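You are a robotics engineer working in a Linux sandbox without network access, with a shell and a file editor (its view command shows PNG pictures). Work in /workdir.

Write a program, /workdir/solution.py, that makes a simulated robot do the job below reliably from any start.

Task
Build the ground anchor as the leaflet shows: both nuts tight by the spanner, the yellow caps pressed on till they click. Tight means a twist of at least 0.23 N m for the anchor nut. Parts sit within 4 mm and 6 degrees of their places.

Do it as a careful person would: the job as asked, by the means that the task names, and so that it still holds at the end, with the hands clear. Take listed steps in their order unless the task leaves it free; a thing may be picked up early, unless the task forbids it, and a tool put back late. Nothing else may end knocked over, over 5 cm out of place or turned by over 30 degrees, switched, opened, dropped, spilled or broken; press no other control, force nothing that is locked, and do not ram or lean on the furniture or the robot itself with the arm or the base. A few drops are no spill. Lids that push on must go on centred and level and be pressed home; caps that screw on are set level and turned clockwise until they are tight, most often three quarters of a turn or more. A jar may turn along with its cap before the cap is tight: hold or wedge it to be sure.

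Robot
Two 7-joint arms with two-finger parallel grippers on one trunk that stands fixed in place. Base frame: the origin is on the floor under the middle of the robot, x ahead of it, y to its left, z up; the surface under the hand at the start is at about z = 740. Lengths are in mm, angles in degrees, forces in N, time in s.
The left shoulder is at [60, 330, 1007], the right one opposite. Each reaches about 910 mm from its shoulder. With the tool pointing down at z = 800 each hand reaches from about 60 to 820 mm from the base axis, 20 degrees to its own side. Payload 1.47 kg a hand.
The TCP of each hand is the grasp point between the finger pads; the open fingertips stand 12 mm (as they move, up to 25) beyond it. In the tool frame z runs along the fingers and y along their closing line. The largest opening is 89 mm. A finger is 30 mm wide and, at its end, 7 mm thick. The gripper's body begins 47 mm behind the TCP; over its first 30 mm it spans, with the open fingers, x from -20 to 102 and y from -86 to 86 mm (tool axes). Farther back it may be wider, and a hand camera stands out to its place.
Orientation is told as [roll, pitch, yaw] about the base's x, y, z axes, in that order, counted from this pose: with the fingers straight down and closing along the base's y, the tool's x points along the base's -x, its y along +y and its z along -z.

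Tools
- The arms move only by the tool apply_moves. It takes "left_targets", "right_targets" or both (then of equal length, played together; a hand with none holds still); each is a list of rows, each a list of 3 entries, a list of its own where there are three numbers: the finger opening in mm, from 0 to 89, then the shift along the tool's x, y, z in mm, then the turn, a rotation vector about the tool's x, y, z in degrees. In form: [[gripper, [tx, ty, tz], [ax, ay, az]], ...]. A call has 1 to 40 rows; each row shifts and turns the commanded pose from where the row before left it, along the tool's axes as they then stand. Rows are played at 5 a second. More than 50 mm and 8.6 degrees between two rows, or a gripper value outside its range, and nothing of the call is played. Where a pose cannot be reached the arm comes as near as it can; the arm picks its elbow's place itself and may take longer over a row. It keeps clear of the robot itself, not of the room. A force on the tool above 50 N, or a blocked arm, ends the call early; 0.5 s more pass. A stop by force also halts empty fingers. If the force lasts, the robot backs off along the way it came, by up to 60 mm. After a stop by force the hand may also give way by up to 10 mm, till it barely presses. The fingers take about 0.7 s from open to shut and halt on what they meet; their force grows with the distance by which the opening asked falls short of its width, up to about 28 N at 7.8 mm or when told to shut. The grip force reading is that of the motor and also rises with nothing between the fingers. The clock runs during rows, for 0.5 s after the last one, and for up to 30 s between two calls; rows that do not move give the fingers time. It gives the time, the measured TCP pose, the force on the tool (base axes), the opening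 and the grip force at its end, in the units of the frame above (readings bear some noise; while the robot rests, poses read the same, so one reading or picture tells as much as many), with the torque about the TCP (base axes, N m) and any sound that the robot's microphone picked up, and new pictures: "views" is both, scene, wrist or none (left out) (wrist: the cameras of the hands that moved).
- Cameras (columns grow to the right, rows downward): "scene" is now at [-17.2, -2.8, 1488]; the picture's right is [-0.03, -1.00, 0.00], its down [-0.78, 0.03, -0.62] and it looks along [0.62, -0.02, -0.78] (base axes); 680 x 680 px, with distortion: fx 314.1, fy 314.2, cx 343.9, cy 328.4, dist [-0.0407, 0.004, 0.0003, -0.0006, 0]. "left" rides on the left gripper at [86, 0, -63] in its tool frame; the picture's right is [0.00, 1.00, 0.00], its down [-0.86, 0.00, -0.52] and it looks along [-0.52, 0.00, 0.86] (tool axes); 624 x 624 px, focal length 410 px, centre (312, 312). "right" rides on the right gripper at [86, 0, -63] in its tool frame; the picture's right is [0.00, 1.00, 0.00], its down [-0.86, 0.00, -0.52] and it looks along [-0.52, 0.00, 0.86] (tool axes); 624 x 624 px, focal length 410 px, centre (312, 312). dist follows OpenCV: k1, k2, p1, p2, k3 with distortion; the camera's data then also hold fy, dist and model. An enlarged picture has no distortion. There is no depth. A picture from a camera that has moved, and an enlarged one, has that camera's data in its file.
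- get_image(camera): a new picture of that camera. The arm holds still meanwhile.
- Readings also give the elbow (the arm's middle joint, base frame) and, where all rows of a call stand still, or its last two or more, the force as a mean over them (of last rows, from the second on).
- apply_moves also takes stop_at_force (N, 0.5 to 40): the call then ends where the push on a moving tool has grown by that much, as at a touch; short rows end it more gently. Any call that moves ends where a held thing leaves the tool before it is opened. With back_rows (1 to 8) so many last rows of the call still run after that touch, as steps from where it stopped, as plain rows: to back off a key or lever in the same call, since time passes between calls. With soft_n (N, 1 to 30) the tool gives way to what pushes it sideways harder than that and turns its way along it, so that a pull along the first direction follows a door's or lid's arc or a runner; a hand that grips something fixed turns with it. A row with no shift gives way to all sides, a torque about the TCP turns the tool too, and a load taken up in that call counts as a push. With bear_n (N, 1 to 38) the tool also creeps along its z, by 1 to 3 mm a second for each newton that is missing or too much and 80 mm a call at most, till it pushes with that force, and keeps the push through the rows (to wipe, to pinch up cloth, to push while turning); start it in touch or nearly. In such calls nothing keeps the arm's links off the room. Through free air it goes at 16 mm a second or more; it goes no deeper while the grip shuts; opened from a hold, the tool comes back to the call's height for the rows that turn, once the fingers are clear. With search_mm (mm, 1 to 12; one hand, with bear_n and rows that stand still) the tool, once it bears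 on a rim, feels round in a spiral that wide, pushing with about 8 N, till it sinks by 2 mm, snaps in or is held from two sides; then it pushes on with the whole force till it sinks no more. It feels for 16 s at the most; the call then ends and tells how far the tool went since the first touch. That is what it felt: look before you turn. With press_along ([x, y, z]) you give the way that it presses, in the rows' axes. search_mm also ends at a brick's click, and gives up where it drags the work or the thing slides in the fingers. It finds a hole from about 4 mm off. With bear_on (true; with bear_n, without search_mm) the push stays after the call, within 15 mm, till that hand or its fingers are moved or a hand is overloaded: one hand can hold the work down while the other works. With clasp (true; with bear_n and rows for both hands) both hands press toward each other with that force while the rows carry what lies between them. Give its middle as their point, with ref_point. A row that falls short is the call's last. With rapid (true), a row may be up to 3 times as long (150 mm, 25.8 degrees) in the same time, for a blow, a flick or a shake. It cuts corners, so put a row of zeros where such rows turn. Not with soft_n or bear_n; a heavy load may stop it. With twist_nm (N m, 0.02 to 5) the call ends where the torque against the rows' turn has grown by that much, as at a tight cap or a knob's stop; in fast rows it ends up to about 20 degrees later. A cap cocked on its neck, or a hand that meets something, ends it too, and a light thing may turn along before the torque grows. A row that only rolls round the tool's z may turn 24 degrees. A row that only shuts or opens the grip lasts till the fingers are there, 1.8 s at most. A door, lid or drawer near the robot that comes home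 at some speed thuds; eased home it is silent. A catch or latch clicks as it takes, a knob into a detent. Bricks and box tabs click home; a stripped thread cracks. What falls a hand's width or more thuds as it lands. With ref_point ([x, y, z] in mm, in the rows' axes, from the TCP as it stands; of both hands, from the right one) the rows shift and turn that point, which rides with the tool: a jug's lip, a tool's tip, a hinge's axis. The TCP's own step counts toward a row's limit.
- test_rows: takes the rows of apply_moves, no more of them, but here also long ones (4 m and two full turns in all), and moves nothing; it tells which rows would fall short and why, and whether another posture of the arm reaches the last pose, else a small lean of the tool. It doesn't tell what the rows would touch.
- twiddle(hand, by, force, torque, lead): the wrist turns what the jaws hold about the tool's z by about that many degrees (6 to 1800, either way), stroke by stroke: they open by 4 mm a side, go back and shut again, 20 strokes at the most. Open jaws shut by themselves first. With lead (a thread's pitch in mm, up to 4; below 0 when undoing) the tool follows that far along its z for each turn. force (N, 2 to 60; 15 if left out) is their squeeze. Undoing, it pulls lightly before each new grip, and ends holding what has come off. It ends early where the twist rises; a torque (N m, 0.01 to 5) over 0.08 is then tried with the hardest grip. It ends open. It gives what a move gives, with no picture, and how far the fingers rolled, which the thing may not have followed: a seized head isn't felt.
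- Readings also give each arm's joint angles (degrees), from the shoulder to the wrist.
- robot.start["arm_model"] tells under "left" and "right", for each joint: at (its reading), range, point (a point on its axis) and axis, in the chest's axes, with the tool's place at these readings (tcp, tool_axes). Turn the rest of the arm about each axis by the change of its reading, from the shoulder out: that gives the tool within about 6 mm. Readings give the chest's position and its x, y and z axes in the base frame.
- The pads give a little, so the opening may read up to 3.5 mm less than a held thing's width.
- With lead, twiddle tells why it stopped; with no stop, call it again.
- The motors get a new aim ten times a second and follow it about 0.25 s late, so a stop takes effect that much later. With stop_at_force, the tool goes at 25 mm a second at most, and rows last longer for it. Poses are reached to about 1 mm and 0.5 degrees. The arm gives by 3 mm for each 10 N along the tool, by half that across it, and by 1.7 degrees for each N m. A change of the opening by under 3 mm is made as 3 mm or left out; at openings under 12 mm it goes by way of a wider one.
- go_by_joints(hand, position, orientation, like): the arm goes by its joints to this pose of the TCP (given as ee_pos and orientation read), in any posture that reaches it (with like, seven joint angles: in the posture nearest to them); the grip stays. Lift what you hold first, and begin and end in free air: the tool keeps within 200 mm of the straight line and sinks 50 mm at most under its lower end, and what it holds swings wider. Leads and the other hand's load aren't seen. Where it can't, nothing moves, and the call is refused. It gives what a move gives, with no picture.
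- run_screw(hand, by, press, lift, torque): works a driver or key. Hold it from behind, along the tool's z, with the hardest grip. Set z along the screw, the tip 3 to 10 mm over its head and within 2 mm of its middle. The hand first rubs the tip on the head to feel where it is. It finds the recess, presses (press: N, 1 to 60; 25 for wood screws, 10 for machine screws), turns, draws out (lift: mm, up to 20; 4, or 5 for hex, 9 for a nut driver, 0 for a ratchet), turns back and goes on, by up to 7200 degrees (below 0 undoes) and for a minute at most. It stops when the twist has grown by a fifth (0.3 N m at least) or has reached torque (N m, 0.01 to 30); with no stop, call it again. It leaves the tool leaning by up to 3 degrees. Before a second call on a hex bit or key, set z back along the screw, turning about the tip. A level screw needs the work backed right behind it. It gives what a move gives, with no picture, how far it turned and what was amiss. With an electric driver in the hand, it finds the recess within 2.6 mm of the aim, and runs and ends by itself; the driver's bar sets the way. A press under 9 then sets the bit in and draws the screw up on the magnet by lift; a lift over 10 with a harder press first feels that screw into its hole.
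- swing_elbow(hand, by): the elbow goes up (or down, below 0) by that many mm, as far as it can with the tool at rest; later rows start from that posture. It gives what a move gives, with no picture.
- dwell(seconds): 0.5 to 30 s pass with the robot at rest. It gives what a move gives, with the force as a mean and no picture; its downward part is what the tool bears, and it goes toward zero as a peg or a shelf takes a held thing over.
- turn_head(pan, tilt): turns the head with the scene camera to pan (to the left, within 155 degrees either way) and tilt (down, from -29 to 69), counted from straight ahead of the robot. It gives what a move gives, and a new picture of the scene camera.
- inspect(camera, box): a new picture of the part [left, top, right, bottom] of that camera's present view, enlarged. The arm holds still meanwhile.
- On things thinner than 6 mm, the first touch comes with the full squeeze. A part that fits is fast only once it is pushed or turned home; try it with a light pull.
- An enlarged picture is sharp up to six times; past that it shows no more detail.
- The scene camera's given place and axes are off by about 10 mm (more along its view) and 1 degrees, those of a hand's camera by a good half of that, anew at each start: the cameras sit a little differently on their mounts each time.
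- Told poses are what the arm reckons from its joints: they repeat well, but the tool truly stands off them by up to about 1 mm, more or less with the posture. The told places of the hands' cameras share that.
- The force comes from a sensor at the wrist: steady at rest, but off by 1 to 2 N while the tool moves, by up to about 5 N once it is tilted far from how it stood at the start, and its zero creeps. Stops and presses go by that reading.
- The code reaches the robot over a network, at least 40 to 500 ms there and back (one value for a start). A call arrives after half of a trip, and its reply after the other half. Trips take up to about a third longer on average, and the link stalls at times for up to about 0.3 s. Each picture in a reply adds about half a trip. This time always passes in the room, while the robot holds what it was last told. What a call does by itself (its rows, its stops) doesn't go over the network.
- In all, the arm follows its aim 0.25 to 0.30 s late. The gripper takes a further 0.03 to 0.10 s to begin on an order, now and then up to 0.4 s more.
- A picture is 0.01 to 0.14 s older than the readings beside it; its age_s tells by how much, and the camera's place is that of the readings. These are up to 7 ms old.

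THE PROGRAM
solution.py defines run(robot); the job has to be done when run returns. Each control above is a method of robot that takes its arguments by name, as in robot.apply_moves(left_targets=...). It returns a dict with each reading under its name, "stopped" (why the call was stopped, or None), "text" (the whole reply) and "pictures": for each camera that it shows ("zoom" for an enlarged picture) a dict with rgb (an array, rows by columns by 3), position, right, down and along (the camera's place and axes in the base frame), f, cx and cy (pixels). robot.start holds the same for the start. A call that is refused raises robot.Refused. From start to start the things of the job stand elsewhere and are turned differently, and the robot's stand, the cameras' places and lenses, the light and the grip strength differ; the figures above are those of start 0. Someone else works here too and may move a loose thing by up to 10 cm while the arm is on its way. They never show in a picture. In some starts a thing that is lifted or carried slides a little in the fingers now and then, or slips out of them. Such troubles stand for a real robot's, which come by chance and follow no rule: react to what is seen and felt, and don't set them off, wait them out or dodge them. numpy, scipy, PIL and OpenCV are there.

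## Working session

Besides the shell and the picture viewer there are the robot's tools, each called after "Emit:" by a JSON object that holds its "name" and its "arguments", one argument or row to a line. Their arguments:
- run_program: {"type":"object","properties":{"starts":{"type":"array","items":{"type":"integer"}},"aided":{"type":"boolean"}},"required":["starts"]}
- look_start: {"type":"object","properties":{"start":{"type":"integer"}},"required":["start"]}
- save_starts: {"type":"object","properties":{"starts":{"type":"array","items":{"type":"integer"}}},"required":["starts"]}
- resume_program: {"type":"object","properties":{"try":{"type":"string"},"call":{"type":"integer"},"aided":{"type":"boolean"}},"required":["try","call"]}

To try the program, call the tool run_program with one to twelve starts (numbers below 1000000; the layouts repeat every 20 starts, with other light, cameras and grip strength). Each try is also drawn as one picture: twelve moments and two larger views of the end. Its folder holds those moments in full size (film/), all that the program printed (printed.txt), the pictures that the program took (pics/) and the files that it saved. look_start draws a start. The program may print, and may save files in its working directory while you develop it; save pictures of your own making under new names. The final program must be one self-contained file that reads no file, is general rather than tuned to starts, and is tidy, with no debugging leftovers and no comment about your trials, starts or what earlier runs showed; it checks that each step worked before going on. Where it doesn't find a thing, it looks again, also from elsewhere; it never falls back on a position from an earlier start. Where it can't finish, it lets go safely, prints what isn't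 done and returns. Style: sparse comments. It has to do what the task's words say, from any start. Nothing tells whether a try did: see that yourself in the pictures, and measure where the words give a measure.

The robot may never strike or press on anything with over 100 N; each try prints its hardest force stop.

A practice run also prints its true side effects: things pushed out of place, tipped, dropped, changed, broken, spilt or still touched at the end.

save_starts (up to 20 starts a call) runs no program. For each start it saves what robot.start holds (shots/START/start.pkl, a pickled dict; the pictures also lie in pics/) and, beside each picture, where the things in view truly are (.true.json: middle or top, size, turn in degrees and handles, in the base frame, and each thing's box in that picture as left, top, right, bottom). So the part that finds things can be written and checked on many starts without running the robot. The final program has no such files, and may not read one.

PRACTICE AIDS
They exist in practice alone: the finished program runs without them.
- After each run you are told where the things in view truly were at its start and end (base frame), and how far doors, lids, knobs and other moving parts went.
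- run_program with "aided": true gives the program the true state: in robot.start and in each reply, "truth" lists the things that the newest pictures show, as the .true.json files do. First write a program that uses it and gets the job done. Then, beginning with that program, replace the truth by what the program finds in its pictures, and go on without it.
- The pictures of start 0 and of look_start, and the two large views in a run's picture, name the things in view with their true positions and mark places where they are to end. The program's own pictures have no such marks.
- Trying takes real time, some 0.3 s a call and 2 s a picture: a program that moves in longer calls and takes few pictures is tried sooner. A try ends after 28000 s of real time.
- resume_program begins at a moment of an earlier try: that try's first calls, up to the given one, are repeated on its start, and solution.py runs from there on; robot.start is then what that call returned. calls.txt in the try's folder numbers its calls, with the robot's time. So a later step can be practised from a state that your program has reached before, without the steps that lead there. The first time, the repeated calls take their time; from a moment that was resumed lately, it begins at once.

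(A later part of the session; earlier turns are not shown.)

```bash
cd /workdir; cat dev/p1_geometry.py dev/p2_vision.py
```

```text
"""Builds the ground anchor: ring, clamp, washers, nuts tightened by the spanner, caps.

Lengths are in mm, angles in degrees, forces in N, twists in N m.
"""
import re
from contextlib import suppress
from functools import partial
from itertools import combinations, permutations

import cv2
import numpy as np
from scipy.optimize import least_squares
from scipy.spatial.transform import Rotation

UP = np.array([0.0, 0.0, 1.0])
DOWN = np.diag([-1.0, 1.0, -1.0])
TABLE_Z = 740.0
NEAR_LIMIT = 245.0  # a raised hand nearer than this throws the elbow out
SHOULDER = np.array([60.0, 330.0, 1007.0])
WRIST = np.array([0.0, 0.0, -247.0])
HAND = np.array([[x, y, -47.0] for x, half in ((-20, 60), (40, 30), (103, 30)) for y in (-half, 0, half)])
OPEN = 89.0
RANDOM = np.random.default_rng(0)

# The anchor's frame lies in the middle of the plate's four rivet heads, x toward the studs.
RIVETS = np.array([[a * 49.0, b * 53.0, 0.0] for a in (-1, 1) for b in (-1, 1)])
STUDS = (np.array([34.0, 22.0, 0.0]), np.array([34.0, -22.0, 0.0]))
GROOVE_X = 14.0
SLAB_BOX = (-76.0, 79.0, -95.0, 95.0)
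BOARD_BOX = (-171.0, 129.0, -320.0, 320.0)
FAR_LIMIT = BOARD_BOX[1] + 42  # the leaflet stands behind the board
TABLE, BOARD, SLAB, PLATE = -52.7, -41.7, -6.7, -0.7
CLAMP_TOP, WASHER_TOP, NUT_TOP, STUD_TOP, CAP_TOP = 19.3, 22.3, 30.3, 33.3, 37.5
BLOCKS = [(BOARD_BOX, BOARD), (SLAB_BOX, SLAB), ((-58, 58, -62, 62), PLATE), ((21, 47.5, -38, 38), 5.3),
          ((1.5, 7.5, -30, 30), 5.3), ((29, 39, 17, 27), STUD_TOP), ((29, 39, -27, -17), STUD_TOP)]
PITCH = 1.5
FINGER_TWIST, TIGHT_TWIST = 0.06, 0.45


class Trouble(Exception):
    """A step did not work out."""


class Refusal(Trouble):
    """The robot would not take a call."""


# ---------------------------------------------------------------- geometry

def turn(vector):
    return Rotation.from_rotvec(np.asarray(vector, float), degrees=True).as_matrix()


def spin(angle):
    return turn([0.0, 0.0, angle])


def vector_of(matrix):
    return Rotation.from_matrix(matrix).as_rotvec(degrees=True)


def wrap(angle, period=360.0):
    return (angle + period / 2) % period - period / 2


def norm(v):
    return float(np.linalg.norm(v))


def unit(v):
    return v / np.maximum(np.linalg.norm(v, axis=-1, keepdims=True), 1e-9)


def lean_and_yaw(matrix):
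    """Splits a rotation into a turn about the vertical and the lean that follows it."""
    axis = np.cross(UP, matrix[:, 2])
    lean = unit(axis) * np.degrees(np.arctan2(norm(axis), matrix[2, 2]))
    flat = turn(-lean) @ matrix
    return lean, float(np.degrees(np.arctan2(flat[1, 0], flat[0, 0])))


class Pose:
    def __init__(self, p=(0, 0, 0), R=np.eye(3)):
        self.p, self.R = np.array(p, float), np.array(R, float)

    def __matmul__(self, other):
        return Pose(self(other.p), self.R @ other.R)

    def __call__(self, points):
        return np.asarray(points, float) @ self.R.T + self.p

    def inv(self):
        return Pose(-self.R.T @ self.p, self.R.T)

    def shifted(self, by):
        return Pose(self.p + by, self.R)

    def raised(self, by):
        return self.shifted(by * UP)

    def turned(self, vector, about):
        R = turn(vector)
        return Pose(about + R @ (self.p - about), R @ self.R)

    @property
    def yaw(self):
        return lean_and_yaw(self.R)[1]

    @property
    def tilt(self):
        return norm(lean_and_yaw(self.R)[0])


def hand_axes(yaw, lean=(0, 0, 0)):
    return turn(lean) @ spin(yaw) @ DOWN


def hand_yaw(pose):
    return lean_and_yaw(pose.R @ DOWN)[1]


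def tip_reach(opening):
    """How far the fingertips stand beyond the TCP."""
    return np.sqrt(55.0 ** 2 - (opening / 2 - 9.5) ** 2) - 29.7


def line(a, b, z=0.0, n=10, trim=0.1):
    a, b = np.array([*a, z], float), np.array([*b, z], float)
    return np.hstack([a + np.linspace(trim, 1 - trim, n)[:, None] * (b - a), np.tile(unit(b - a), (n, 1))])


def arc(centre, rx, ry=None, start=0, end=360, z=0.0, n=24):
    ry = ry or rx
    t = np.radians(start + (np.arange(n) + 0.5) / n * (end - start))
    points = np.stack([centre[0] + rx * np.cos(t), centre[1] + ry * np.sin(t), np.full(n, z)], 1)
    return np.hstack([points, unit((end - start) * np.stack([-rx * np.sin(t), ry * np.cos(t), 0 * t], 1))])


def chain(corners, z=0.0, n=10, trim=0.1):
    return np.vstack([line(a, b, z, n, trim) for a, b in zip(corners, corners[1:])])


def box(x0, x1, y0, y1, z=0.0, n=10):
    return chain([(x0, y0), (x1, y0), (x1, y1), (x0, y1), (x0, y0)], z, n)


def inside(points, limits, margin=0.0):
    x, y = points[..., 0], points[..., 1]
    return (x > limits[0] - margin) & (x < limits[1] + margin) & (y > limits[2] - margin) & (y < limits[3] + margin)


class Ground:
    """The height of what stands fast, in the anchor's frame, on a millimetre grid."""

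    def __init__(self):
        self.heights = np.full((1201, 1201), TABLE, np.float32)
        self.add(BLOCKS)

    def add(self, blocks):
        for limits, top in blocks:
            x0, x1, y0, y1 = np.round(np.add(limits, 600)).astype(int)
            cells = self.heights[x0:x1 + 1, y0:y1 + 1]
            np.maximum(cells, top, out=cells)

    def under(self, points):
        cell = np.clip(points[..., :2] + 600.5, 0, 1200).astype(int)
        return self.heights[cell[..., 0], cell[..., 1]]

    def clearances(self, points):
        return points[..., 2] - self.under(points)
# ---------------------------------------------------------------- pictures

CAMERA_TILT = np.radians(31.14)
CAMERA_MOUNT = Pose([86.0, 0.0, -63.0], np.array([
    [0.0, -np.cos(CAMERA_TILT), -np.sin(CAMERA_TILT)],
    [1.0, 0.0, 0.0],
    [0.0, -np.sin(CAMERA_TILT), np.cos(CAMERA_TILT)]]))


def told_camera(picture):
    axes = np.stack([picture["right"], picture["down"], picture["along"]], 1)
    return Pose(picture["position"], Rotation.from_matrix(axes).as_matrix())


class View:
    """A picture with the place of its camera."""

    def __init__(self, picture, camera, tool=None, opening=None, gains=1.0):
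        self.image = picture["rgb"].astype(np.float32) * np.float32(gains)
        self.camera, self.tool, self.opening = camera, tool, opening
        self.f = np.array([picture["f"], picture.get("fy", picture["f"])])
        self.centre = np.array([picture["cx"], picture["cy"]]) - 0.5
        self.dist = picture.get("dist")

    def pixels(self, points, camera=None):
        q = (camera or self.camera).inv()(points)
        u = q[..., :2] / np.maximum(q[..., 2:], 1.0)
        if self.dist is not None:
            r2 = np.minimum((u ** 2).sum(-1, keepdims=True), 4.0)
            u = u * (1 + self.dist[0] * r2 + self.dist[1] * r2 ** 2)
        return self.centre + self.f * u

    def scale(self, point):
        return self.f[0] / max(self.camera.inv()(point)[2], 1.0)

    def shows(self, points):
        """Which points lie in the picture and are not hidden by the hand's own fingers."""
        u = self.pixels(points)
        seen = (u > 2).all(-1) & (u < np.array(self.image.shape[1::-1]) - 3).all(-1)
        if self.tool is not None:
            q, eye = self.tool.inv()(points), self.tool.inv()(self.camera.p)
            tip, half = tip_reach(self.opening), self.opening / 2
            for x in (15.5, 5.0, -5.0, -15.5):
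                t = (x - eye[0]) / np.minimum(q[..., 0] - eye[0], -1e-6)
                y, z = np.abs(eye[1] + t * (q[..., 1] - eye[1])), eye[2] + t * (q[..., 2] - eye[2])
                thickness = 8.0 + 7.0 * (z < tip - 9) + 2.0 * np.maximum(tip - 36 - z, 0)
                seen &= ~((t < 1) & (z < tip + 0.5) & (y > half) & (y < half + thickness))
        return seen

    def colours(self, points, image=None):
        u = self.pixels(points).astype(np.float32)
        flat = u.reshape(-1, u.shape[-2], 2)
        image = self.image if image is None else image
        values = cv2.remap(image, flat[..., 0], flat[..., 1], cv2.INTER_LINEAR, borderMode=cv2.BORDER_REPLICATE)
        return values.reshape(u.shape[:-1] + image.shape[2:])


def blueness(rgb):
    return (rgb[..., 2] - rgb[..., 0]) / (rgb.sum(-1) + 20)


def redness(rgb):
    return (rgb[..., 0] - rgb[..., 1] - np.abs(rgb[..., 1] - rgb[..., 2])) / (rgb.sum(-1) + 20)


def yellowness(rgb):
    return (rgb[..., 1] - rgb[..., 2] - np.abs(rgb[..., 0] - rgb[..., 1])) / (rgb.sum(-1) + 20)


def tones(rgb):
    return 16 * np.sqrt(rgb + 4)


def red_tones(rgb):
    return 150 * np.clip(redness(rgb), -0.05, 0.4)[..., None]


class Shape:
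    """The edges of a thing (points with their directions) in its own frame, and its colour."""

    def __init__(self, name, edges, patches, colour, period=360, blur=0.5, feature=tones, tube=0.0):
        self.name, self.edges, self.colour = name, edges, colour
        self.patches = np.array([[x, y, 0.0] for x, y in patches])
        self.period, self.blur, self.feature, self.tube = period, blur, feature, tube
        self.radius = np.linalg.norm(edges[:, :2], axis=1).max() + tube

    def outline(self, pose, eye):
        points, along = pose(self.edges[:, :3]), self.edges[:, 3:] @ pose.R.T
        if not self.tube:
            return points, along
        side = self.tube * unit(np.cross(along, points - eye))
        return np.vstack([points + side, points - side]), np.vstack([along, along])

    def coloured(self, view, pose):
        points = pose(self.patches)
        points = points[view.shows(points)]
        return len(points) > 0 and bool(self.colour(np.median(view.colours(points), axis=0)))


def edge_field(view, shape, centre, half, mm):
    """Edge directions (as doubled angles) on a level plane around centre."""
    steps = [np.arange(-n, n + 1) * mm for n in np.ceil(np.asarray(half) / mm).astype(int)]
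    x, y = np.meshgrid(centre[0] + steps[0], centre[1] + steps[1], indexing="ij")
    points = np.stack([x, y, np.full_like(x, centre[2])], -1)
    smooth = cv2.GaussianBlur(view.image, (0, 0), max(0.5, 0.4 * mm * view.scale(centre)))
    image = cv2.GaussianBlur(shape.feature(view.colours(points, smooth)).astype(np.float32), (0, 0), 0.7)
    gx, gy = np.gradient(np.atleast_3d(image), axis=(0, 1))
    field = ((gx + 1j * gy) ** 2).mean(-1)
    strength = np.sqrt(np.abs(field)) + 1e-6
    seen = view.shows(points)
    floor = max(1.2, 2.5 * np.median(strength[seen])) if seen.any() else 1.0
    return field / (strength * (strength + floor)) * seen, points


def match(view, shape, centre, reach, yaws=None, count=1):
    """The best level poses of a shape within reach of centre, as (score, pose)."""
    mm = shape.blur
    centre = np.asarray(centre, float)
    n = int(shape.radius / mm) + 5
    field, points = edge_field(view, shape, centre, np.broadcast_to(reach, 2) + n * mm, mm)
    real, imag = np.float32(field.real), np.float32(field.imag)
    step = min(10.0, np.degrees(2 * mm / shape.radius))
    if not shape.period:
        yaws = [0.0]
    elif yaws is None or yaws[1] - yaws[0] >= shape.period:
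        yaws = np.arange(0, shape.period, step)
    else:
        yaws = np.linspace(*yaws, int(np.ceil((yaws[1] - yaws[0]) / step)) // 2 * 2 + 1)
    best, best_yaw = None, None
    for yaw in yaws:
        edge, along = shape.outline(Pose(R=spin(yaw)), view.camera.p - centre)
        kernel = np.zeros((2 * n + 1, 2 * n + 1), complex)
        cell = np.round(edge[:, :2] / mm).astype(int) + n
        np.add.at(kernel, (cell[:, 0], cell[:, 1]), -(along[:, 0] + 1j * along[:, 1]) ** 2 / len(edge))
        score = sum(cv2.matchTemplate(a, cv2.GaussianBlur(np.float32(b), (0, 0), 0.7), cv2.TM_CCORR)
                    for a, b in ((real, kernel.real), (imag, kernel.imag)))
        if best is None:
            best, best_yaw = score, np.full(score.shape, yaw)
        best_yaw[score > best] = yaw
        best = np.maximum(best, score)
    found = []
    for _ in range(count):
        i, j = np.unravel_index(best.argmax(), best.shape)
        if best[i, j] < 0:
            break
        found.append((float(best[i, j]), Pose(points[i + n, j + n], spin(best_yaw[i, j]))))
        gap = int(0.4 * shape.radius / mm)
        best[max(i - gap, 0):i + gap + 1, max(j - gap, 0):j + gap + 1] = -1
    return found


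def nearest_edges(view, image, points, along, span):
    """Looks across each outline point for an edge; gives its pixel, the normal and a weight."""
    u = view.pixels(points)
    tangent = unit(view.pixels(points + 0.05 * along) - u)
    normal = tangent[:, ::-1] * [1, -1]
    s = np.arange(-np.ceil(span) - 1, np.ceil(span) + 1.1, 0.5)
    profile = 0
    for offset in (-3, -1.5, 0, 1.5, 3):
        at = np.float32(u[:, None] + s[None, :, None] * normal[:, None] + offset * tangent[:, None])
        profile = profile + cv2.remap(image, at[..., 0], at[..., 1], cv2.INTER_LINEAR,
                                      borderMode=cv2.BORDER_REPLICATE) / 5
    profile = np.atleast_3d(profile)
    slope = np.sqrt(((profile[:, 2:] - profile[:, :-2]) ** 2).mean(-1))
    s = s[2:-2]
    before, here, after = slope[:, :-2], slope[:, 1:-1], slope[:, 2:]
    peaks = np.sqrt(here) * ((here >= before) & (here > after)) * np.exp(-(s / span) ** 2)
    row, k = np.arange(len(u)), peaks.argmax(1)
    a, b, c = before[row, k], here[row, k], after[row, k]
    shift = s[k] + np.clip(0.25 * (a - c) / np.minimum(a - 2 * b + c, -1e-6), -0.5, 0.5)
    weight = np.clip((b - 0.7) / 2.0, 0, 1) * (peaks[row, k] > 0)
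    return u + shift[:, None] * normal, normal, weight


def refine(views, shape, start, leeway, prior=None):
    """Fits a shape's pose to the edges in the views; gives the pose and the share of edges that agree.

    leeway: the expected error of the prior pose (sideways, in height, in tilt).
    """
    prior = prior or start
    sigma = np.array([leeway[0], leeway[0], leeway[1], leeway[2], leeway[2], 30.0 if shape.period else 1e-3])
    images = [cv2.GaussianBlur(shape.feature(v.image).astype(np.float32), (0, 0), 1.0) for v in views]

    def posed(x):
        return Pose(prior.p + x[:3], turn(x[3:]) @ prior.R)

    x = np.r_[start.p - prior.p, vector_of(start.R @ prior.R.T)]
    support = 0.0
    for width in np.array([3.0, 2.0, 1.2, 0.7, 0.5, 0.5]) * shape.blur:
        seen = []
        for view, image in zip(views, images):
            points, along = shape.outline(posed(x), view.camera.p)
            shown = view.shows(points)
            if shown.sum() < 0.25 * len(points):
                continue
            scale = view.scale(posed(x).p)
            span = max(width * scale, 2.0)
            seen.append((view, shown, scale, span, *nearest_edges(view, image, points[shown], along[shown], span)))
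        if not seen:
            return start, 0.0

        def misses(x):
            return np.concatenate([
                ((view.pixels(shape.outline(posed(x), view.camera.p)[0][shown]) - u) * normal).sum(1) / scale
                for view, shown, scale, _, u, normal, _ in seen])

        weight = np.concatenate([s[6] for s in seen])
        spread = np.concatenate([np.full(len(s[6]), s[3] / s[2] / 3) for s in seen])
        for _ in range(4):
            r = misses(x)
            J = np.stack([(misses(x + 0.01 * e) - r) / 0.01 for e in np.eye(6)], 1)
            w = weight / (1 + (r / spread) ** 2) / spread ** 2 * 16 * len(seen) / len(r)
            x = x - np.linalg.solve(J.T @ (w[:, None] * J) + np.diag(sigma ** -2), J.T @ (w * r) + x / sigma ** 2)
        support = float(np.mean(weight * (np.abs(misses(x)) < 1.5 * spread)))
    return posed(x), support


def ring_of(radius, n=8):
    return arc((0, 0), radius, n=n)[:, :2]


def is_metal(rgb):
    return np.abs(blueness(rgb)) < 0.13


def is_blue(rgb):
    return blueness(rgb) > 0.08


def is_red(rgb):
    return redness(rgb) > 0.07


def is_brass(rgb):
    """Counts the redder tan of the wooden rests and the table for less."""
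    warm = blueness(rgb) < -0.08
    tan = warm & (rgb[..., 1] - rgb[..., 2] < 0.68 * (rgb[..., 0] - rgb[..., 2]))
    return np.where(tan, 0.6, warm | (rgb.max(-1) > 205))


def is_yellow(rgb):
    washed_out = (rgb[..., 1] > 215) & (rgb[..., 1] > 0.9 * rgb[..., 0])
    return (yellowness(rgb) > np.where(washed_out, 0.06, 0.125)) & (blueness(rgb) < np.where(washed_out, -0.06, -0.2))


HEXAGON = [17 / np.sqrt(3) * np.array([np.cos(a), np.sin(a)]) for a in np.radians(np.arange(0, 361, 60))]
JAW_ANGLE = -15.0
JAW_EDGES = np.vstack([line((1, 8.7), (12.5, 8.7), trim=0), line((12, -8.7), (1, -8.7), trim=0),
                       arc((0, 0), 8.7, start=270, end=90, n=16)])
JAW_EDGES = np.hstack([JAW_EDGES[:, :3] @ spin(JAW_ANGLE).T, JAW_EDGES[:, 3:] @ spin(JAW_ANGLE).T])
HEAD_EDGES = np.vstack([
    JAW_EDGES,
    chain([(-17, -10.5), (-14.1, -12.5), (-9, -15.3), (-5.2, -16.6), (-0.5, -16.8), (1.8, -16.5), (6, -15.2),
           (8.7, -13.8)], n=2, trim=0.25),
    chain([(13.4, 9.7), (12.1, 11.4), (9.4, 14), (6.2, 16.1), (3.8, 17.1), (0.8, 17.8), (-3, 18), (-6.9, 17.4),
           (-9.8, 16.3), (-15, 13.7), (-19.2, 11.4)], n=2, trim=0.25)])
SHANK_Y, SHANK_HOLD = 2.0, -70.0
SPANNER_EDGES = np.vstack([
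    HEAD_EDGES, line((-48, 8.9), (-102, 8.5), -1.5, n=20), line((-102, -4.4), (-48, -4.9), -1.5, n=20),
    chain([(-134.4, 13), (-141, 16.9), (-146, 17.8), (-151, 16.9), (-155.7, 14.6)], -1.0, n=3, trim=0.2),
    chain([(-159, -4.6), (-155, -8.9), (-149, -11.6), (-143.7, -11.6), (-138.3, -9.5), (-132.3, -6.2)],
          -1.0, n=3, trim=0.2)])

RIVET = Shape("rivet", arc((0, 0), 4.45, n=40), [(0, 0)], is_metal, period=0, blur=0.3)
STUD_PAIR = Shape("studs", np.vstack([arc((0, y), 4.0, n=40) for y in (-22, 22)]), [(0, -22), (0, 22)], is_metal,
                  period=180, blur=0.25)
BOW = arc((-22, 0), 42, 46, 90, 270, n=36)
RING_SHAPE = Shape("ring", np.vstack([
    line((0, -34), (0, 34), n=18, trim=0.03), arc((-12, 34), 12, start=0, end=90, n=4),
    line((-12, 46), (-22, 46), n=2, trim=0.25), BOW, line((-22, -46), (-12, -46), n=2, trim=0.25),
    arc((-12, -34), 12, start=270, end=360, n=4)]),
    [*BOW[::4, :2], (0, -25), (0, 0), (0, 25)], is_red, blur=1.5, feature=red_tones, tube=5.9)
CLAMP_SHAPE = Shape("clamp", np.vstack([box(-33, 14, -38, 38, n=16), *(arc((0, y), 5.5, n=20) for y in (-22, 22))]),
                    [(x, y) for x in (-25, -12) for y in (-28, 0, 28)] + [(5, 0)], is_metal, blur=0.7)
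WASHER_SHAPE = Shape("washer", np.vstack([arc((0, 0), r, z=z, n=n) for r, z, n in (
    (12.7, 0, 56), (13, -0.3, 56), (5.6, 0, 24), (5.3, -0.3, 24))]), ring_of(9), is_metal, period=0, blur=0.3)
NUT_SHAPE = Shape("nut", np.vstack([chain(HEXAGON, n=8, trim=0.15), arc((0, 0), 5.3, n=24)]), ring_of(7), is_brass,
                  period=60, blur=0.35)
CAP_SHAPE = Shape("cap", arc((0, 0), 11.5, n=64), ring_of(7), is_yellow, period=0, blur=0.5)
SPANNER_SHAPE = Shape("spanner", SPANNER_EDGES, [(x, SHANK_Y) for x in (-15, -30, -55, -70, -85, -100, -135)],
                      is_metal, blur=1.2)
HEAD_SHAPE = Shape("spanner", HEAD_EDGES, [(-14, 0), (-14, 6), (-3, 13), (-3, -12)], is_metal, blur=0.4)


def find_slab(view, centre, reach, mm=3.0):
    """The pose of the grey block on the blue board, or None."""
    x, y = np.meshgrid(*[c + np.arange(-r, r, mm) for c, r in zip(centre, reach)], indexing="ij")
    points = np.stack([x, y, np.full_like(x, centre[2])], -1)
    seen = view.shows(points)
    rgb = view.colours(points, cv2.GaussianBlur(view.image, (0, 0), 1.0))
    shade = np.where(seen & (rgb.sum(-1) > 90), blueness(rgb), -1.0)
    level = np.sort(shade.ravel())[-int(12000 / mm ** 2)]
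    blue, grey = np.float32(shade > level - 0.09), np.float32(np.abs(shade - level + 0.2) < 0.1)
    i, j = np.mgrid[-135:135.1:mm, -135:135.1:mm]
    best = 1.35, None
    for yaw in range(-30, 31, 5):
        local = np.stack([i, j, 0 * i], -1) @ spin(yaw)
        block = np.float32(inside(local, SLAB_BOX, -4))
        around = np.float32(inside(local, SLAB_BOX, 22) & ~inside(local, SLAB_BOX, 4))
        score = sum(cv2.filter2D(a, -1, k / k.sum(), borderType=cv2.BORDER_CONSTANT)
                    for a, k in ((grey, block), (blue, around)))
        if score.max() > best[0]:
            best = score.max(), Pose(points[np.unravel_index(score.argmax(), score.shape)], spin(yaw))
    return best[1]


def find_rivets(view, anchor, reach):
    """The round marks that form the pattern of the plate's rivets, by the rivets' numbers."""
    marks = []
    for score, start in match(view, RIVET, anchor.p, 60 + reach, count=16):
        pose, support = refine([view], RIVET, start, (3.0, 0.01, 0.01))
        if score > 0.25 and support > 0.5:
            marks.append(pose.p)
    seen, model = anchor.inv()(np.reshape(marks, (-1, 3))) @ [1, 1j, 0], RIVETS @ [1, 1j, 0]
    best = {}
    for a, b in permutations(seen, 2):
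        for i, j in combinations(range(4), 2):
            factor = (b - a) / (model[j] - model[i])
            origin = a - factor * model[i]
            if abs(abs(factor) - 1) < 0.1 and abs(np.angle(factor, deg=True)) < 15 and abs(origin) < 1.5 * reach:
                gaps = np.abs(origin + factor * model[:, None] - seen)
                best = max(best, {k: marks[gaps[k].argmin()] for k in range(4) if gaps[k].min() < 2.2}, key=len)
    return best if len(best) >= 3 else {}


# ---------------------------------------------------------------- things that lie any way up

def rim(edges, z, facing, outer=True):
    """Edges at height z with the normals of the faces that meet there; they show where either face does."""
    face = np.tile(facing * UP, (len(edges), 1))
    return np.hstack([edges[:, :3] + z * UP, edges[:, 3:], face, np.cross(edges[:, 3:], UP) if outer else face])


def both_rims(edges, thickness, outer=True):
    return np.vstack([rim(edges, 0, 1, outer), rim(edges * [1, 1, -1, 1, 1, 1], -thickness, -1, outer)])


class Solid:
    """A shape with its edges on all sides. body and core are counted from its middle."""

    def __init__(self, shape, *rims):
        edges = np.float32(np.vstack(rims))
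        self.colour, self.tube = shape.colour, shape.tube
        self.middle = (edges[:, :3].min(0) + edges[:, :3].max(0)) / 2
        self.body, self.along, self.normals = edges[:, :3] - self.middle, edges[:, 3:6], (edges[:, 6:9], edges[:, 9:])
        self.core = np.float32((shape.patches - self.middle) * [1, 1, 0])
        self.radius = np.linalg.norm(self.body, axis=1).max() + self.tube

    def points(self, pose):
        return pose(self.body + self.middle)


RING_SOLID = Solid(RING_SHAPE, rim(RING_SHAPE.edges[::2], 0, 0, outer=False))
CLAMP_SOLID = Solid(
    CLAMP_SHAPE, rim(box(-33, 14, -38, 38, n=6), 0, 1),
    both_rims(np.vstack([arc((0, y), 5.5, n=8) for y in (-22, 22)]), 14, outer=False),
    rim(np.vstack([line((-33, -38), (-13, -38), n=3), line((-13, 38), (-33, 38), n=3)]), -6.5, -1),
    rim(chain([(-13, -38), (14, -38), (14, 38), (-13, 38)], n=4), -14, -1),
    rim(line((-32.7, 30), (-32.7, -30), n=4), -14, -1),
    rim(np.vstack([line((x, -30), (x, 30), n=4) for x in (-26.5, -13.3)]), -14, -1, outer=False))
WASHER_SOLID = Solid(WASHER_SHAPE, both_rims(arc((0, 0), 13, n=16), 3), both_rims(arc((0, 0), 5.4, n=8), 3, False))
NUT_SOLID = Solid(NUT_SHAPE, both_rims(chain(HEXAGON, n=3, trim=0.2), 8), both_rims(arc((0, 0), 5.2, n=8), 8, False))
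CAP_SOLID = Solid(CAP_SHAPE, rim(arc((0, 0), 11.5, n=16), 0, 1), rim(arc((0, 0), 13, n=16), -15, -1),
                  rim(arc((0, 0), 10.3, n=16), -15, -1, outer=False))
SPANNER_SOLID = Solid(SPANNER_SHAPE, both_rims(SPANNER_EDGES[::2], 7))


class Evidence:
    """How well one view bears out poses of a solid, which are given in the anchor's frame."""

    DIRECTIONS, GRAIN, FULL = 12, 0.125, 127

    def __init__(self, view, solid, anchor, centre):
        self.view, self.solid = view, solid
        self.camera, self.scale = anchor.inv() @ view.camera, view.scale(anchor(centre))
        image = cv2.GaussianBlur(tones(view.image), (0, 0), max(1.0, 0.35 * self.scale))
        gx, gy = (cv2.Sobel(image, cv2.CV_32F, *order, scale=4) for order in ((1, 0), (0, 1)))
        slope = np.sqrt(((gx + 1j * gy) ** 2).mean(-1))
        floor = max(24.0, 3.0 * np.median(np.abs(slope)))
        edges = cv2.Canny(np.int16(slope.real), np.int16(slope.imag), floor, 2 * floor, L2gradient=True) > 0
        self.gaps = []
        for angle in np.arange(self.DIRECTIONS) * 180 / self.DIRECTIONS:
            alike = edges & (np.abs(wrap(np.angle(slope, deg=True) + 90 - angle, 180)) < 15)
            gap = cv2.distanceTransform(np.uint8(~alike), cv2.DIST_L2, 5) / self.scale
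            self.gaps.append(np.uint8(np.minimum(gap / self.GRAIN + 0.5, 255)))
        self.colour = np.uint8(self.FULL * solid.colour(cv2.GaussianBlur(view.image, (0, 0), 1.0)))
        self.maps = np.zeros((self.DIRECTIONS + 1, *edges.shape), np.int8)

    def focus(self, blur):
        size = int(5 * blur * self.scale) | 1
        nearness = np.uint8(self.FULL * np.exp(-(np.arange(256) * self.GRAIN / blur) ** 2))
        for layer, gap in enumerate(self.gaps):
            near = cv2.LUT(gap, nearness)
            self.maps[layer] = near - np.float32(0.7) * cv2.blur(near, (size, size))
        self.maps[-1] = cv2.GaussianBlur(self.colour, (0, 0), 0.5 * blur * self.scale)

    def sample(self, layer, q):
        """The maps' values at points in the camera's frame, and which of these the slab leaves in sight."""
        u, v = (q[:, k] / q[:, 2] * float(self.view.f[k]) + float(self.view.centre[k] + 0.5) for k in (0, 1))
        rows, columns = self.maps.shape[1:]
        ray = np.swapaxes(np.float32(self.camera.R) @ q, 1, 2)
        share = float(SLAB - self.camera.p[2]) / ray[..., 2:]
        hidden = (share[..., 0] < 0.99) & inside(share * ray[..., :2] + np.float32(self.camera.p[:2]), SLAB_BOX)
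        seen = (u > 0) & (u < columns) & (v > 0) & (v < rows) & ~hidden
        return self.maps[layer, (v * seen).astype(int), (u * seen).astype(int)] / np.float32(self.FULL), seen

    def __call__(self, p, R):
        """For each pose: the agreement and number of the edge points in sight, then the same for its colour."""
        solid = self.solid
        R, p = np.float32(self.camera.R.T @ R), np.float32(self.camera.inv()(p))[..., None]
        q, along = R @ solid.body.T + p, R @ solid.along.T
        facing = np.minimum(*(((R @ normals.T) * q).sum(1) for normals in solid.normals)) <= 0
        tangent = along[:, :2] * q[:, 2:] - q[:, :2] * along[:, 2:]
        layer = np.round(np.arctan2(tangent[:, 1], tangent[:, 0]) * (self.DIRECTIONS / np.pi)).astype(int)
        if solid.tube:
            side = np.cross(along, q, axis=1)
            side *= solid.tube / np.linalg.norm(side, axis=1, keepdims=True)
            q, layer, facing = np.dstack([q + side, q - side]), np.tile(layer, 2), True
        edge, seen = self.sample(layer % self.DIRECTIONS, q)
        colour, lit = self.sample(-1, R @ solid.core.T + p)
        return [values.sum(1) for values in (edge * (seen & facing), seen & facing, colour * lit, lit)]


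def search(views, solid, anchor, ground, centre, reach, count):
    """Scatters poses on the ground round centre and breeds those that fit the views best, ever more sharply.

    Gives the best few as (score, pose), all in the anchor's frame.
    """
    evidence = [Evidence(view, solid, anchor, centre) for view in views]

    def clearances(p, R):
        return ground.clearances(solid.body[::2] @ np.swapaxes(R, 1, 2) + p[:, None]) - solid.tube

    def score(p, R):
        edge, seen, colour, lit = np.sum([each(p, R) for each in evidence], 0)
        fit = edge / (seen + 0.5 * len(solid.body)) + 0.5 * np.minimum(colour / (lit + 2), 0.75)
        gaps = clearances(p, R)
        return fit - 0.5 * (gaps < -3).mean(1) - 0.003 * np.maximum(gaps.mean(1) - 22, 0)

    def batched(function):
        return np.concatenate([function(p[i:i + 1000], R[i:i + 1000]) for i in range(0, len(p), 1000)])

    lean = RANDOM.normal(size=(count, 3)) * RANDOM.choice([20, 90], (count, 1)) * [1, 1, 0]
    R = turn(lean) @ turn(RANDOM.uniform(0, 360, (count, 1)) * UP)
    p = centre + RANDOM.uniform(-reach, reach, (count, 3)) * [1, 1, 0]
    p[:, 2] += RANDOM.uniform(-2, 6, count) - batched(lambda p, R: np.quantile(clearances(p, R), 0.04, axis=1))
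    lever = np.sqrt((solid.body ** 2).sum(1).mean() - (solid.body ** 2).mean(0))
    blurs = np.geomspace(np.clip(solid.radius / 7, 3.5, 9), 0.9, 12)
    for blur, keep in zip(blurs, np.geomspace(count / 30, 60, 12).astype(int)):
        for each in evidence:
            each.focus(blur)
        for _ in range(2):
            scores = batched(score)
            order = np.argsort(-scores)
            niche = np.round(np.c_[3 * p / solid.radius, 2 * R[:, :, 0] * (solid.radius > 30), 1.2 * R[:, :, 2]])
            best = order[np.sort(np.unique(niche[order], axis=0, return_index=True)[1])[:keep]]
            parents = scores[best], p[best], R[best]
            brood = int(np.clip(6000 / len(best), 6, 40))
            p, R = np.repeat(p[best], brood, 0), np.repeat(R[best], brood, 0)
            child = (np.arange(len(p)) % brood)[:, None]
            step = blur * RANDOM.uniform(0.1, 1, child.shape) * (child > 0)
            flip = 180 * np.eye(3)[RANDOM.integers(3, size=len(p))] * (child == 1)
            p = p + 0.6 * step * RANDOM.normal(size=p.shape)
            R = R @ turn(np.degrees(0.5 * step / lever) * RANDOM.normal(size=p.shape)) @ turn(flip)
    found = []
    for value, p, R in zip(*parents):
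        if all(norm(p - other(solid.middle)) > 0.7 * solid.radius for _, other in found):
            found.append((value, Pose(p - R @ solid.middle, R)))
    return found[:4]
```

```bash
cd /workdir; cat dev/p3_arm.py dev/p5_steps.py
```

```text
# ---------------------------------------------------------------- arms

class Arm:
    """One arm with its camera. aim is the commanded pose, pose the measured one."""

    def __init__(self, robot, side):
        self.robot, self.side = robot, side
        self.sign = 1 if side == "left" else -1
        self.shoulder = SHOULDER * [1, self.sign, 1]
        self.reply, self.lens = robot.start, robot.start["pictures"][side]
        self.aim, self.grip = self.pose, OPEN
        self.mount, self.gains = CAMERA_MOUNT, 1.0
        self.anchor = None
        self.part, self.held, self.origin = None, None, None
        self.clicks = 0

    def reading(self, name):
        return np.array(self.reply[f"{self.side}_{name}"], float)

    @property
    def pose(self):
        angles = Rotation.from_euler("xyz", self.reading("orientation"), degrees=True)
        return Pose(self.reading("ee_pos"), angles.as_matrix() @ DOWN)

    @property
    def width(self):
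        return float(self.reading("gripper_width"))

    def ask(self, control, **arguments):
        try:
            return getattr(self.robot, control)(**arguments)
        except self.robot.Refused as refusal:
            raise Refusal(f"{control} was refused: {refusal}") from refusal

    def call(self, control, **arguments):
        self.reply = self.ask(control, **arguments)
        self.clicks += bool(re.search(r"heard:.*(snap|click)", self.reply["text"]))
        if self.part and "left the tool" in str(self.reply["stopped"]):
            raise Trouble(f"the {self.part.name} slipped out of the fingers")
        return self.reply

    def bearing(self, point):
        return np.degrees(np.arctan2(point[1] - self.shoulder[1], point[0] - self.shoulder[0]))

    def within_reach(self, pose):
        """The pose, moved toward the shoulder or away from it as far as the arm's length requires."""
        x, y, z = pose(WRIST) - self.shoulder
        span = np.hypot(x, y)
        nearest, farthest = np.sqrt(np.maximum(np.square([230.0, 615.0]) - z ** 2, 0.0)) + [0, 76]
        return pose.shifted((np.clip(span, nearest, farthest) - span) * unit(np.array([x, y, 0.0])))

    def swivel(self, pose):
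        """The first joint's angle that puts the elbow in line with shoulder and wrist."""
        return -self.sign * self.bearing(pose(WRIST))

    def go_by_joints(self, goal):
        posture = self.swivel(goal), -10, 0, 115, 0, 75, self.sign * self.roll(goal)
        with suppress(Refusal):
            self.call("go_by_joints", hand=self.side, position=goal.p.tolist(), like=[float(a) for a in posture],
                      orientation=Rotation.from_matrix(goal.R @ DOWN).as_euler("xyz", degrees=True).tolist())
            self.aim = self.pose

    def tuck(self):
        """Brings the elbow back from where it tends to wander outward."""
        if abs(wrap(self.reading("joint angles")[0] - self.swivel(self.aim))) > 32 and not self.part:
            self.go_by_joints(self.pose)

    def roll(self, pose):
        """About how far the wrist is rolled from the middle of its range in that pose."""
        return wrap(hand_yaw(pose) - self.bearing(pose.p) - 180)

    @staticmethod
    def route(start, goal, step, swing=None):
        (lean0, yaw0), (lean1, yaw1) = lean_and_yaw(start.R @ DOWN), lean_and_yaw(goal.R @ DOWN)
        swing = wrap(yaw1 - yaw0) if swing is None else swing
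        n = int(np.ceil(max(norm(goal.p - start.p) / step, (abs(swing) + norm(lean1 - lean0)) / 8.0, 1)))
        return [Pose(start.p + t * (goal.p - start.p), hand_axes(yaw0 + t * swing, lean0 + t * (lean1 - lean0)))
                for t in np.arange(1, n + 1) / n]

    def play(self, poses, grip=None, **options):
        """Goes through the poses; tells whether it got to the last one without a stop."""
        if grip is not None:
            self.grip = float(np.clip(grip, 0, OPEN))
        for first in range(0, len(poses), 40):
            path, rows = [self.aim], []
            for pose in poses[first:first + 40]:
                step = path[-1].inv() @ pose
                shift, twist = step.p.round(1), vector_of(step.R).round(1)  # the robot rounds rows
                rows.append([self.grip, shift.tolist(), twist.tolist()])
                path.append(path[-1] @ Pose(shift, turn(twist)))
            self.call("apply_moves", **{f"{self.side}_targets": rows}, **options)
            stopped = self.reply["stopped"]
            brisk = not stopped and max(norm(row[1]) for row in rows) > 1.9
            self.aim = self.nearest_on(path) if stopped else path[-1]
            if not self.follow(0.35 if brisk else 0.0) or stopped:
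                return False
        return True

    def follow(self, share):
        """Draws the reckoned aim toward the measured pose; tells whether the two roughly agreed."""
        miss, twist = self.pose.p - self.aim.p, vector_of(self.pose.R @ self.aim.R.T)
        if norm(miss) > (1.3 if share else 5.0) or norm(twist) > 2.5:
            share = 1.0
        self.aim = Pose(self.aim.p + share * miss, turn(share * twist) @ self.aim.R)
        return norm(miss) < 6 and norm(twist) < 3

    def nearest_on(self, path):
        here, best = self.pose, None
        for a, b in zip(path, path[1:]):
            for t in np.linspace(0, 1, 41):
                q = Pose(a.p + t * (b.p - a.p), turn(t * vector_of(b.R @ a.R.T)) @ a.R)
                gap = norm(q.p - here.p) + 0.3 * norm(vector_of(q.R @ here.R.T))
                if best is None or gap < best[0]:
                    best = gap, q
        return best[1]

    def move(self, *goals, step=30.0, grip=None, rest=1, **options):
        poses = [self.aim]
        for goal in goals:
            poses += self.route(poses[-1], goal, step)
        return self.play(poses[1:] + poses[-1:] * rest, grip, **options)

    def travel(self, goal, height, grip=None):
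        """Goes to the goal with the TCP no lower than height on the way, and the wrist turning the way it can."""
        swing = wrap(hand_yaw(goal) - hand_yaw(self.aim))
        if norm(goal.p[:2] - self.aim.p[:2]) < 12 and abs(swing) < 12:
            return self.move(goal, grip=grip)
        rolled = self.sign * self.reading("joint angles")[6]
        wanted = self.roll(goal) - rolled + self.bearing(goal.p) - self.bearing(self.aim.p)
        swing += 360 * round((wanted - swing) / 360)
        up, over = (pose.raised(max(0.0, height - pose.p[2])) for pose in (self.aim, goal))
        return self.play(self.route(self.aim, up, 30) + self.route(up, over, 30, swing)
                         + self.route(over, goal, 30) + [goal], grip)

    def rise(self, by):
        return self.move(self.aim.raised(by), step=8, rest=0)

    def feel(self, goal, force, step=1.5):
        """Moves slowly toward the goal till the push grows by force; tells whether it got there."""
        return self.move(goal, step=step, rest=0, stop_at_force=force)

    def stand(self, openings, **options):
        self.grip = float(openings[-1])
        rows = [[float(opening), [0, 0, 0], [0, 0, 0]] for opening in openings]
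        self.call("apply_moves", **{f"{self.side}_targets": rows}, **options)

    def bear(self, force, **options):
        """Pushes along the fingers with that force."""
        self.stand([self.grip] * 3, bear_n=force, **options)
        self.aim = self.pose

    def squeeze(self, opening):
        """Shuts the fingers in small steps, so that they do not strike what is between them."""
        self.stand([*np.linspace(self.grip, opening, int((self.grip - opening) / 3.5) + 1), opening, opening])

    def twiddle(self, by, **options):
        self.call("twiddle", hand=self.side, by=by, **options)
        self.aim, self.grip = self.pose, self.width
        return bool(self.reply["stopped"])

        self.play([self.aim] * 4, opening)

    def view_pose(self, point, distance, yaw, pitch=0.0, roll=0.0):
        """The tool pose that shows the point in the middle of the picture."""
        axes = hand_axes(yaw, spin(yaw) @ [roll, pitch, 0])
        return self.within_reach(Pose(np.asarray(point) - axes @ self.mount([0, 0, distance]), axes))

    def look(self, point=None, radius=None):
        """A picture from the hand's camera, enlarged around the point if one is given."""
        if point is None:
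            picture = self.ask("get_image", camera=self.side)["pictures"][self.side]
        else:
            whole = View(self.lens, self.pose @ self.mount)
            size = whole.image.shape[0]
            half = int(np.clip(1.12 * radius * whole.scale(point), size / 12, size / 2))
            u = np.clip(np.round(whole.pixels(point)), half, size - half).astype(int).tolist()
            frame = [u[0] - half, u[1] - half, u[0] + half, u[1] + half]
            picture = self.ask("inspect", camera=self.side, box=frame)["pictures"]["zoom"]
        tool = Pose(self.pose.p, told_camera(picture).R @ CAMERA_MOUNT.R.T)
        return View(picture, tool @ self.mount, tool, self.width, self.gains)


# ---------------------------------------------------------------- the job

class Job(Bench):
    def __init__(self, robot):
        super().__init__(robot)
        left, right = self.left, self.right
        self.steps = [("the ring laid in its groove", left, self.lay_ring), ("the clamp put on", left, self.lay_clamp)]
        for text, arm, action in (("washer put on", right, self.lay_washer), ("nut run down", right, self.run_nut),
                                  ("nut tightened", left, self.tighten), ("cap pressed on", right, self.press_cap)):
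            self.steps += [(f"the {side} {text}", arm, partial(action, stud=stud))
                           for side, stud in zip(("left", "right"), STUDS)]
        self.steps.insert(8, ("the spanner put back", left, self.return_spanner))

    def build(self):
        """Works through the steps. Each looks at its own result; after a miss it first looks what is there."""
        while self.steps:
            name, arm, action = self.steps[0]
            for attempt in range(6):
                try:
                    self.use(arm)
                    if attempt and not arm.part:
                        self.find_again(arm)
                    action(arm, again=attempt > 0)
                    break
                except (Trouble, ValueError, cv2.error) as trouble:
                    print(f"{name}: {trouble}")
                    self.clear(arm)
            else:
                return
            self.steps.pop(0)

    def clear(self, arm):
        for _ in range(3):
            try:
                return self.free_hand(arm)
            except Trouble as trouble:
                print(f"freeing the {arm.side} hand: {trouble}")

    # ---- bringing parts to the anchor

    def sight(self, arm, shape, place, view):
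        """Corrects the anchor's pose by a mark on it; tells whether the mark was where it belongs."""
        guess = arm.anchor @ place
        pose = locate(view, shape, guess, 4, (2.0, 0.7, 0.05), 3 if shape is STUD_PAIR else 30)
        if pose:
            R = spin(pose.yaw) if shape is STUD_PAIR else arm.anchor.R
            arm.anchor = Pose(pose.p - R @ place.p, R)
        return pose

    def bring(self, arm, place, hover, again):
        """Carries the held part to just over its place, by the studs or the nut as they are seen from there."""
        def goal(height):
            return (arm.anchor @ place).raised(height) @ arm.held.inv()

        shape, mark = STUD_PAIR, Pose([STUDS[0][0], 0, STUD_TOP])
        if arm.part is CAP:
            shape, mark = NUT_SHAPE, Pose([*place.p[:2], NUT_TOP])
        if arm.part is RING:
            self.go(arm, goal(hover + 8))
        else:
            for extra in (0, 20, 10):
                stand = goal(hover + 12)
                front = arm.held(arm.part.shape.edges[:, :3])[:, 0].max()
                rear = (stand.inv() @ arm.anchor @ mark)(shape.edges[:, :3])[:, 0].min()
                self.go(arm, stand.shifted((rear - max(front, 15) + 5 - extra) * unit(stand.R[:, 0] * [1, 1, 0])))
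                if self.sight(arm, shape, mark, arm.look(arm.anchor(mark.p), shape.radius + 6)):
                    break
            else:
                if not again:
                    raise Trouble("the anchor is not where it was")
        self.in_hand(arm)
        for _ in range(3):
            if Pose(R=goal(hover).R @ DOWN).tilt > 14:
                raise Trouble(f"the {arm.part.name} sits askew in the fingers")
            arm.move(goal(hover + 6), goal(hover))
            if self.in_hand(arm) < 0.4:
                break
        return goal(0)

    def set_on(self, arm, again, part, place, hover, on, stop=-1.5, yaw=180):
        """Fetches a part and lowers it till it bears, less than on above its place; it stays in the fingers."""
        self.take(arm, part, None if part.round else place)
        if part.round:
            place = Pose(place.p, spin(yaw + (Pose(R=DOWN) @ arm.held).yaw))
        for attempt in range(3):
            goal = self.bring(arm, place, hover, again or attempt > 0)
            arm.feel(goal.raised(stop), 2, step=0.7)
            if arm.pose.p[2] - goal.p[2] > on and part.round:
                arm.bear(3, search_mm=3)
            if arm.pose.p[2] - goal.p[2] < on:
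                return
            arm.rise(hover)
        raise Trouble(f"the {part.name} did not go on")

    def built(self, part, place):
        self.fitted.append((part, place))
        self.ground.add(part.blocks(place))
        self.last_seen.pop(part, None)

    def sits(self, arm, part, place, shift, angle):
        pose = self.see(arm, part, place, (3.0, 3.0, 4.0))
        if pose is None:
            return False
        off = (arm.anchor @ place).inv() @ pose
        return norm(off.p) < shift and (off.tilt if part.round else norm(vector_of(off.R))) < angle

    def lay(self, arm, again, part, place, shift, **how):
        if not (again and self.sits(arm, part, place, shift, 4)):
            self.set_on(arm, again, part, place, **how)
            self.let_go(arm)
            if not self.sits(arm, part, place, shift, 4):
                raise Trouble(f"the {part.name} does not sit in its place")
        self.built(part, place)

    def lay_ring(self, arm, again):
        self.lay(arm, again, RING, Pose([GROOVE_X, 0, PLATE + 6]), 2.8, hover=38, on=8)

    def lay_clamp(self, arm, again):
        place = Pose([STUDS[0][0], 0, CLAMP_TOP])
        if CLAMP in self.last_seen and not self.sits(arm, CLAMP, place, 2.2, 4):
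            # a clamp that has fallen may have knocked the ring out of its groove
            self.take(arm, CLAMP)
            self.put_back(arm)
            self.ground, self.fitted = Ground(), []
            self.lay_ring(arm, again)
        self.lay(arm, again, CLAMP, place, 2.2, hover=32, on=4)

    def lay_washer(self, arm, again, stud):
        place = Pose(stud + WASHER_TOP * UP)
        if again:
            self.push_down(arm, place)
        self.lay(arm, again, WASHER, place, 2.2, hover=17, on=8, stop=4)

    def push_down(self, arm, place):
        """Strokes down the stud with a fingertip on either side, which frees a washer that hangs askew."""
        flat = Pose(arm.anchor(place.p) + tip_reach(14) * UP, hand_axes(arm.anchor.yaw + 180))
        self.go(arm, flat.raised(28), 14)
        for _ in range(2):
            if arm.feel(flat.raised(4), 3, step=0.8):
                break
            arm.bear(5, search_mm=2)
        arm.rise(30)

    # ---- nuts

    def run_nut(self, arm, again, stud):
        place = Pose(stud + NUT_TOP * UP)
        nut = again and self.see(arm, NUT, place.raised(4), (2.0, 6.0, 3.0))
        if nut and norm((nut.p - arm.anchor(stud))[:2]) < 3:
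            self.go(arm, self.nut_grip(arm, nut).raised(16), 27)
            arm.feel(self.nut_grip(arm, nut), 4)
        else:
            self.set_on(arm, again, NUT, place, hover=15, on=10.2, stop=7)
            arm.bear(5)
            self.part_with(arm)
        above = 9.5
        for _ in range(7):
            stopped = arm.twiddle(720, lead=PITCH, torque=FINGER_TWIST)
            guess = Pose(arm.anchor(place.raised(max(above - 3, 0)).p), spin(hand_yaw(arm.pose)))
            nut = locate(arm.look(guess.p, 20), NUT_SHAPE, guess, 6, (2.0, 4.0, 1.0), 30)
            if nut is None:
                arm.rise(30)
                nut = self.see(arm, NUT, place.raised(max(above - 3, 0)), (2.0, 4.0, 1.0))
                if nut is None:
                    raise Trouble("the nut is not on its stud")
                self.go(arm, self.nut_grip(arm, nut).raised(16), 27)
            above = nut.p[2] - arm.anchor(place.p)[2]
            if stopped and above < 1.3:
                arm.rise(30)
                return self.built(NUT, place)
            arm.move(arm.aim.raised(2), rest=0)
            arm.feel(self.nut_grip(arm, nut), 4)
        raise Trouble("the nut did not run down")

    @staticmethod
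    def nut_grip(arm, nut):
        yaw = hand_yaw(arm.aim) - np.clip(arm.roll(arm.aim), -30, 30)
        return Pose(nut.p + (tip_reach(17) - 6) * UP, hand_axes(yaw + wrap(nut.yaw - yaw, 60)))

    def tighten(self, arm, again, stud):
        """Slides the spanner onto the nut and pulls it round clockwise, taking a new bite where the swing ends."""
        self.take(arm, SPANNER)
        middle, end = (25, -50) if stud[1] > 0 else (40, -38)
        for _ in range(4):
            nut, rest = self.engage(arm, Pose(stud + NUT_TOP * UP), middle)

            def twist():
                force, torque = arm.reading("force") - rest[0], arm.reading("ft_torque") - rest[1]
                return torque[2] + np.cross(arm.pose.p - nut.p, force)[2] / 1000

            def swing(angle):
                along = (arm.pose @ arm.held).R[:, 0]
                relief = np.clip(0.1 * (arm.reading("force") - rest[0]) @ along, -1, 1) * along
                return arm.move(arm.aim.turned(angle * UP, nut.p).shifted(relief), rest=2)

            most = 0.0
            while most < TIGHT_TWIST and (arm.anchor.inv() @ arm.pose @ arm.held).yaw > end and swing(-2.5):
                most = max(most, twist())
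            for _ in range(6):
                swing(0.8)
                if twist() < 0.08:
                    break
            swing(1.0)
            engaged = self.on_nut(arm, nut)
            self.disengage(arm, twist)
            if most >= TIGHT_TWIST and engaged:
                return
        raise Trouble("the nut did not come tight")

    def engage(self, arm, place, middle):
        """Slides the jaw over the nut's flats; gives the nut's pose and the sensor's readings in free air."""
        def goal(back, lift=0.0):
            yaw = arm.anchor.yaw + middle
            yaw += wrap(nut.yaw - JAW_ANGLE - yaw, 60) if nut else 0
            point = arm.anchor(place.p) - back * spin(yaw + JAW_ANGLE)[:, 0]
            return Pose(point + (0.4 + lift) * UP, spin(yaw)) @ arm.held.inv()

        for aside in (36, -36, 36, -36):
            nut = None
            stand = goal(0, 16)
            self.go(arm, stand.shifted((stand @ arm.held).R @ [8, aside, 0]))
            nut = self.sight(arm, NUT_SHAPE, place, arm.look(arm.anchor(place.p), 20))
            if nut is None:
                continue
            middle = (arm.anchor.inv() @ goal(26) @ arm.held).yaw
            arm.move(goal(26, 16))
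            self.in_hand(arm)
            arm.move(goal(26, 12))
            if arm.feel(goal(26), 3, step=3):
                self.in_hand(arm)
                arm.move(goal(22), rest=3)
                rest = arm.reading("force"), arm.reading("ft_torque")
                arm.feel(goal(4.5), 10)
                if norm((arm.pose(arm.held.p) - nut.p)[:2]) < 6.5:
                    return nut, rest
                arm.feel(goal(24), 15, step=3)
            arm.rise(16)
        raise Trouble("the spanner did not go onto the nut")

    @staticmethod
    def on_nut(arm, nut):
        """Whether the nut is seen between the jaws."""
        view = arm.look(nut.p, 26)
        head = locate(view, HEAD_SHAPE, view.tool @ arm.held, 5, (3.0, 1.0, 0.7))
        return norm(((head or view.tool @ arm.held).p - nut.p)[:2]) < 8

    @staticmethod
    def disengage(arm, twist):
        head = arm.pose @ arm.held
        out = -spin(head.yaw + JAW_ANGLE)[:, 0]
        for _ in range(6):
            left = 16 - (arm.pose(arm.held.p) - head.p) @ out
            if left < 1 or arm.feel(arm.aim.shifted(left * out), 10, step=2):
                break
            arm.move(arm.aim.turned((0.7 if twist() > -0.04 else -0.7) * UP, arm.pose(arm.held.p)), rest=2)
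        arm.rise(16)

    def return_spanner(self, arm, again):
        def lies_at_home():
            home = self.homes[SPANNER]
            self.go(arm, arm.view_pose(home([-60, 0, 0]), 270, home.yaw + 180, 15), OPEN)
            return locate(arm.look(home([-70, 0, 0]), 110), SPANNER_SHAPE, home, 14, SPANNER.leeway, 12) is not None

        if again and not arm.part and lies_at_home():
            return
        self.take(arm, SPANNER)
        self.put_back(arm)
        if not lies_at_home():
            raise Trouble("the spanner does not lie where it was")

    # ---- caps

    def press_cap(self, arm, again, stud):
        place = Pose(stud + CAP_TOP * UP)
        if not again:
            arm.clicks = 0
        cap = again and self.see(arm, CAP, place, (2.0, 2.0, 4.0))
        if not cap:
            self.set_on(arm, again, CAP, place, hover=16, on=5, yaw=-90)
            arm.bear(8)
            self.let_go(arm)
        top = Pose(arm.anchor(place.p) + (1 + tip_reach(0)) * UP, hand_axes(arm.anchor.yaw - 90))
        if not arm.clicks:
            self.go(arm, top.raised(12), 0)
            arm.set_grip(0)
            arm.feel(top.raised(-3), 4)
            rest = arm.reading("force")
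            for _ in range(20):
                force = arm.reading("force") - rest
                if arm.clicks or force[2] > 41:
                    break
                push = np.r_[np.clip(0.15 * force[:2], -0.8, 0.8), -1.6]
                arm.play([arm.aim.shifted(push)] * 3)
            arm.rise(30)
        if not self.sits(arm, CAP, place, 3.5, 5):
            raise Trouble("the cap does not sit on its nut")
        if not arm.clicks:
            raise Trouble("the cap did not click")
        self.built(CAP, place)


def run(robot):
    job = Job(robot)
    try:
        job.build()
    finally:
        for arm in (job.left, job.right):
            if arm.part:
                job.clear(arm)
            with suppress(Trouble):
                job.park(arm)
    for name, _, _ in job.steps:
        print(f"not done: {name}")
```

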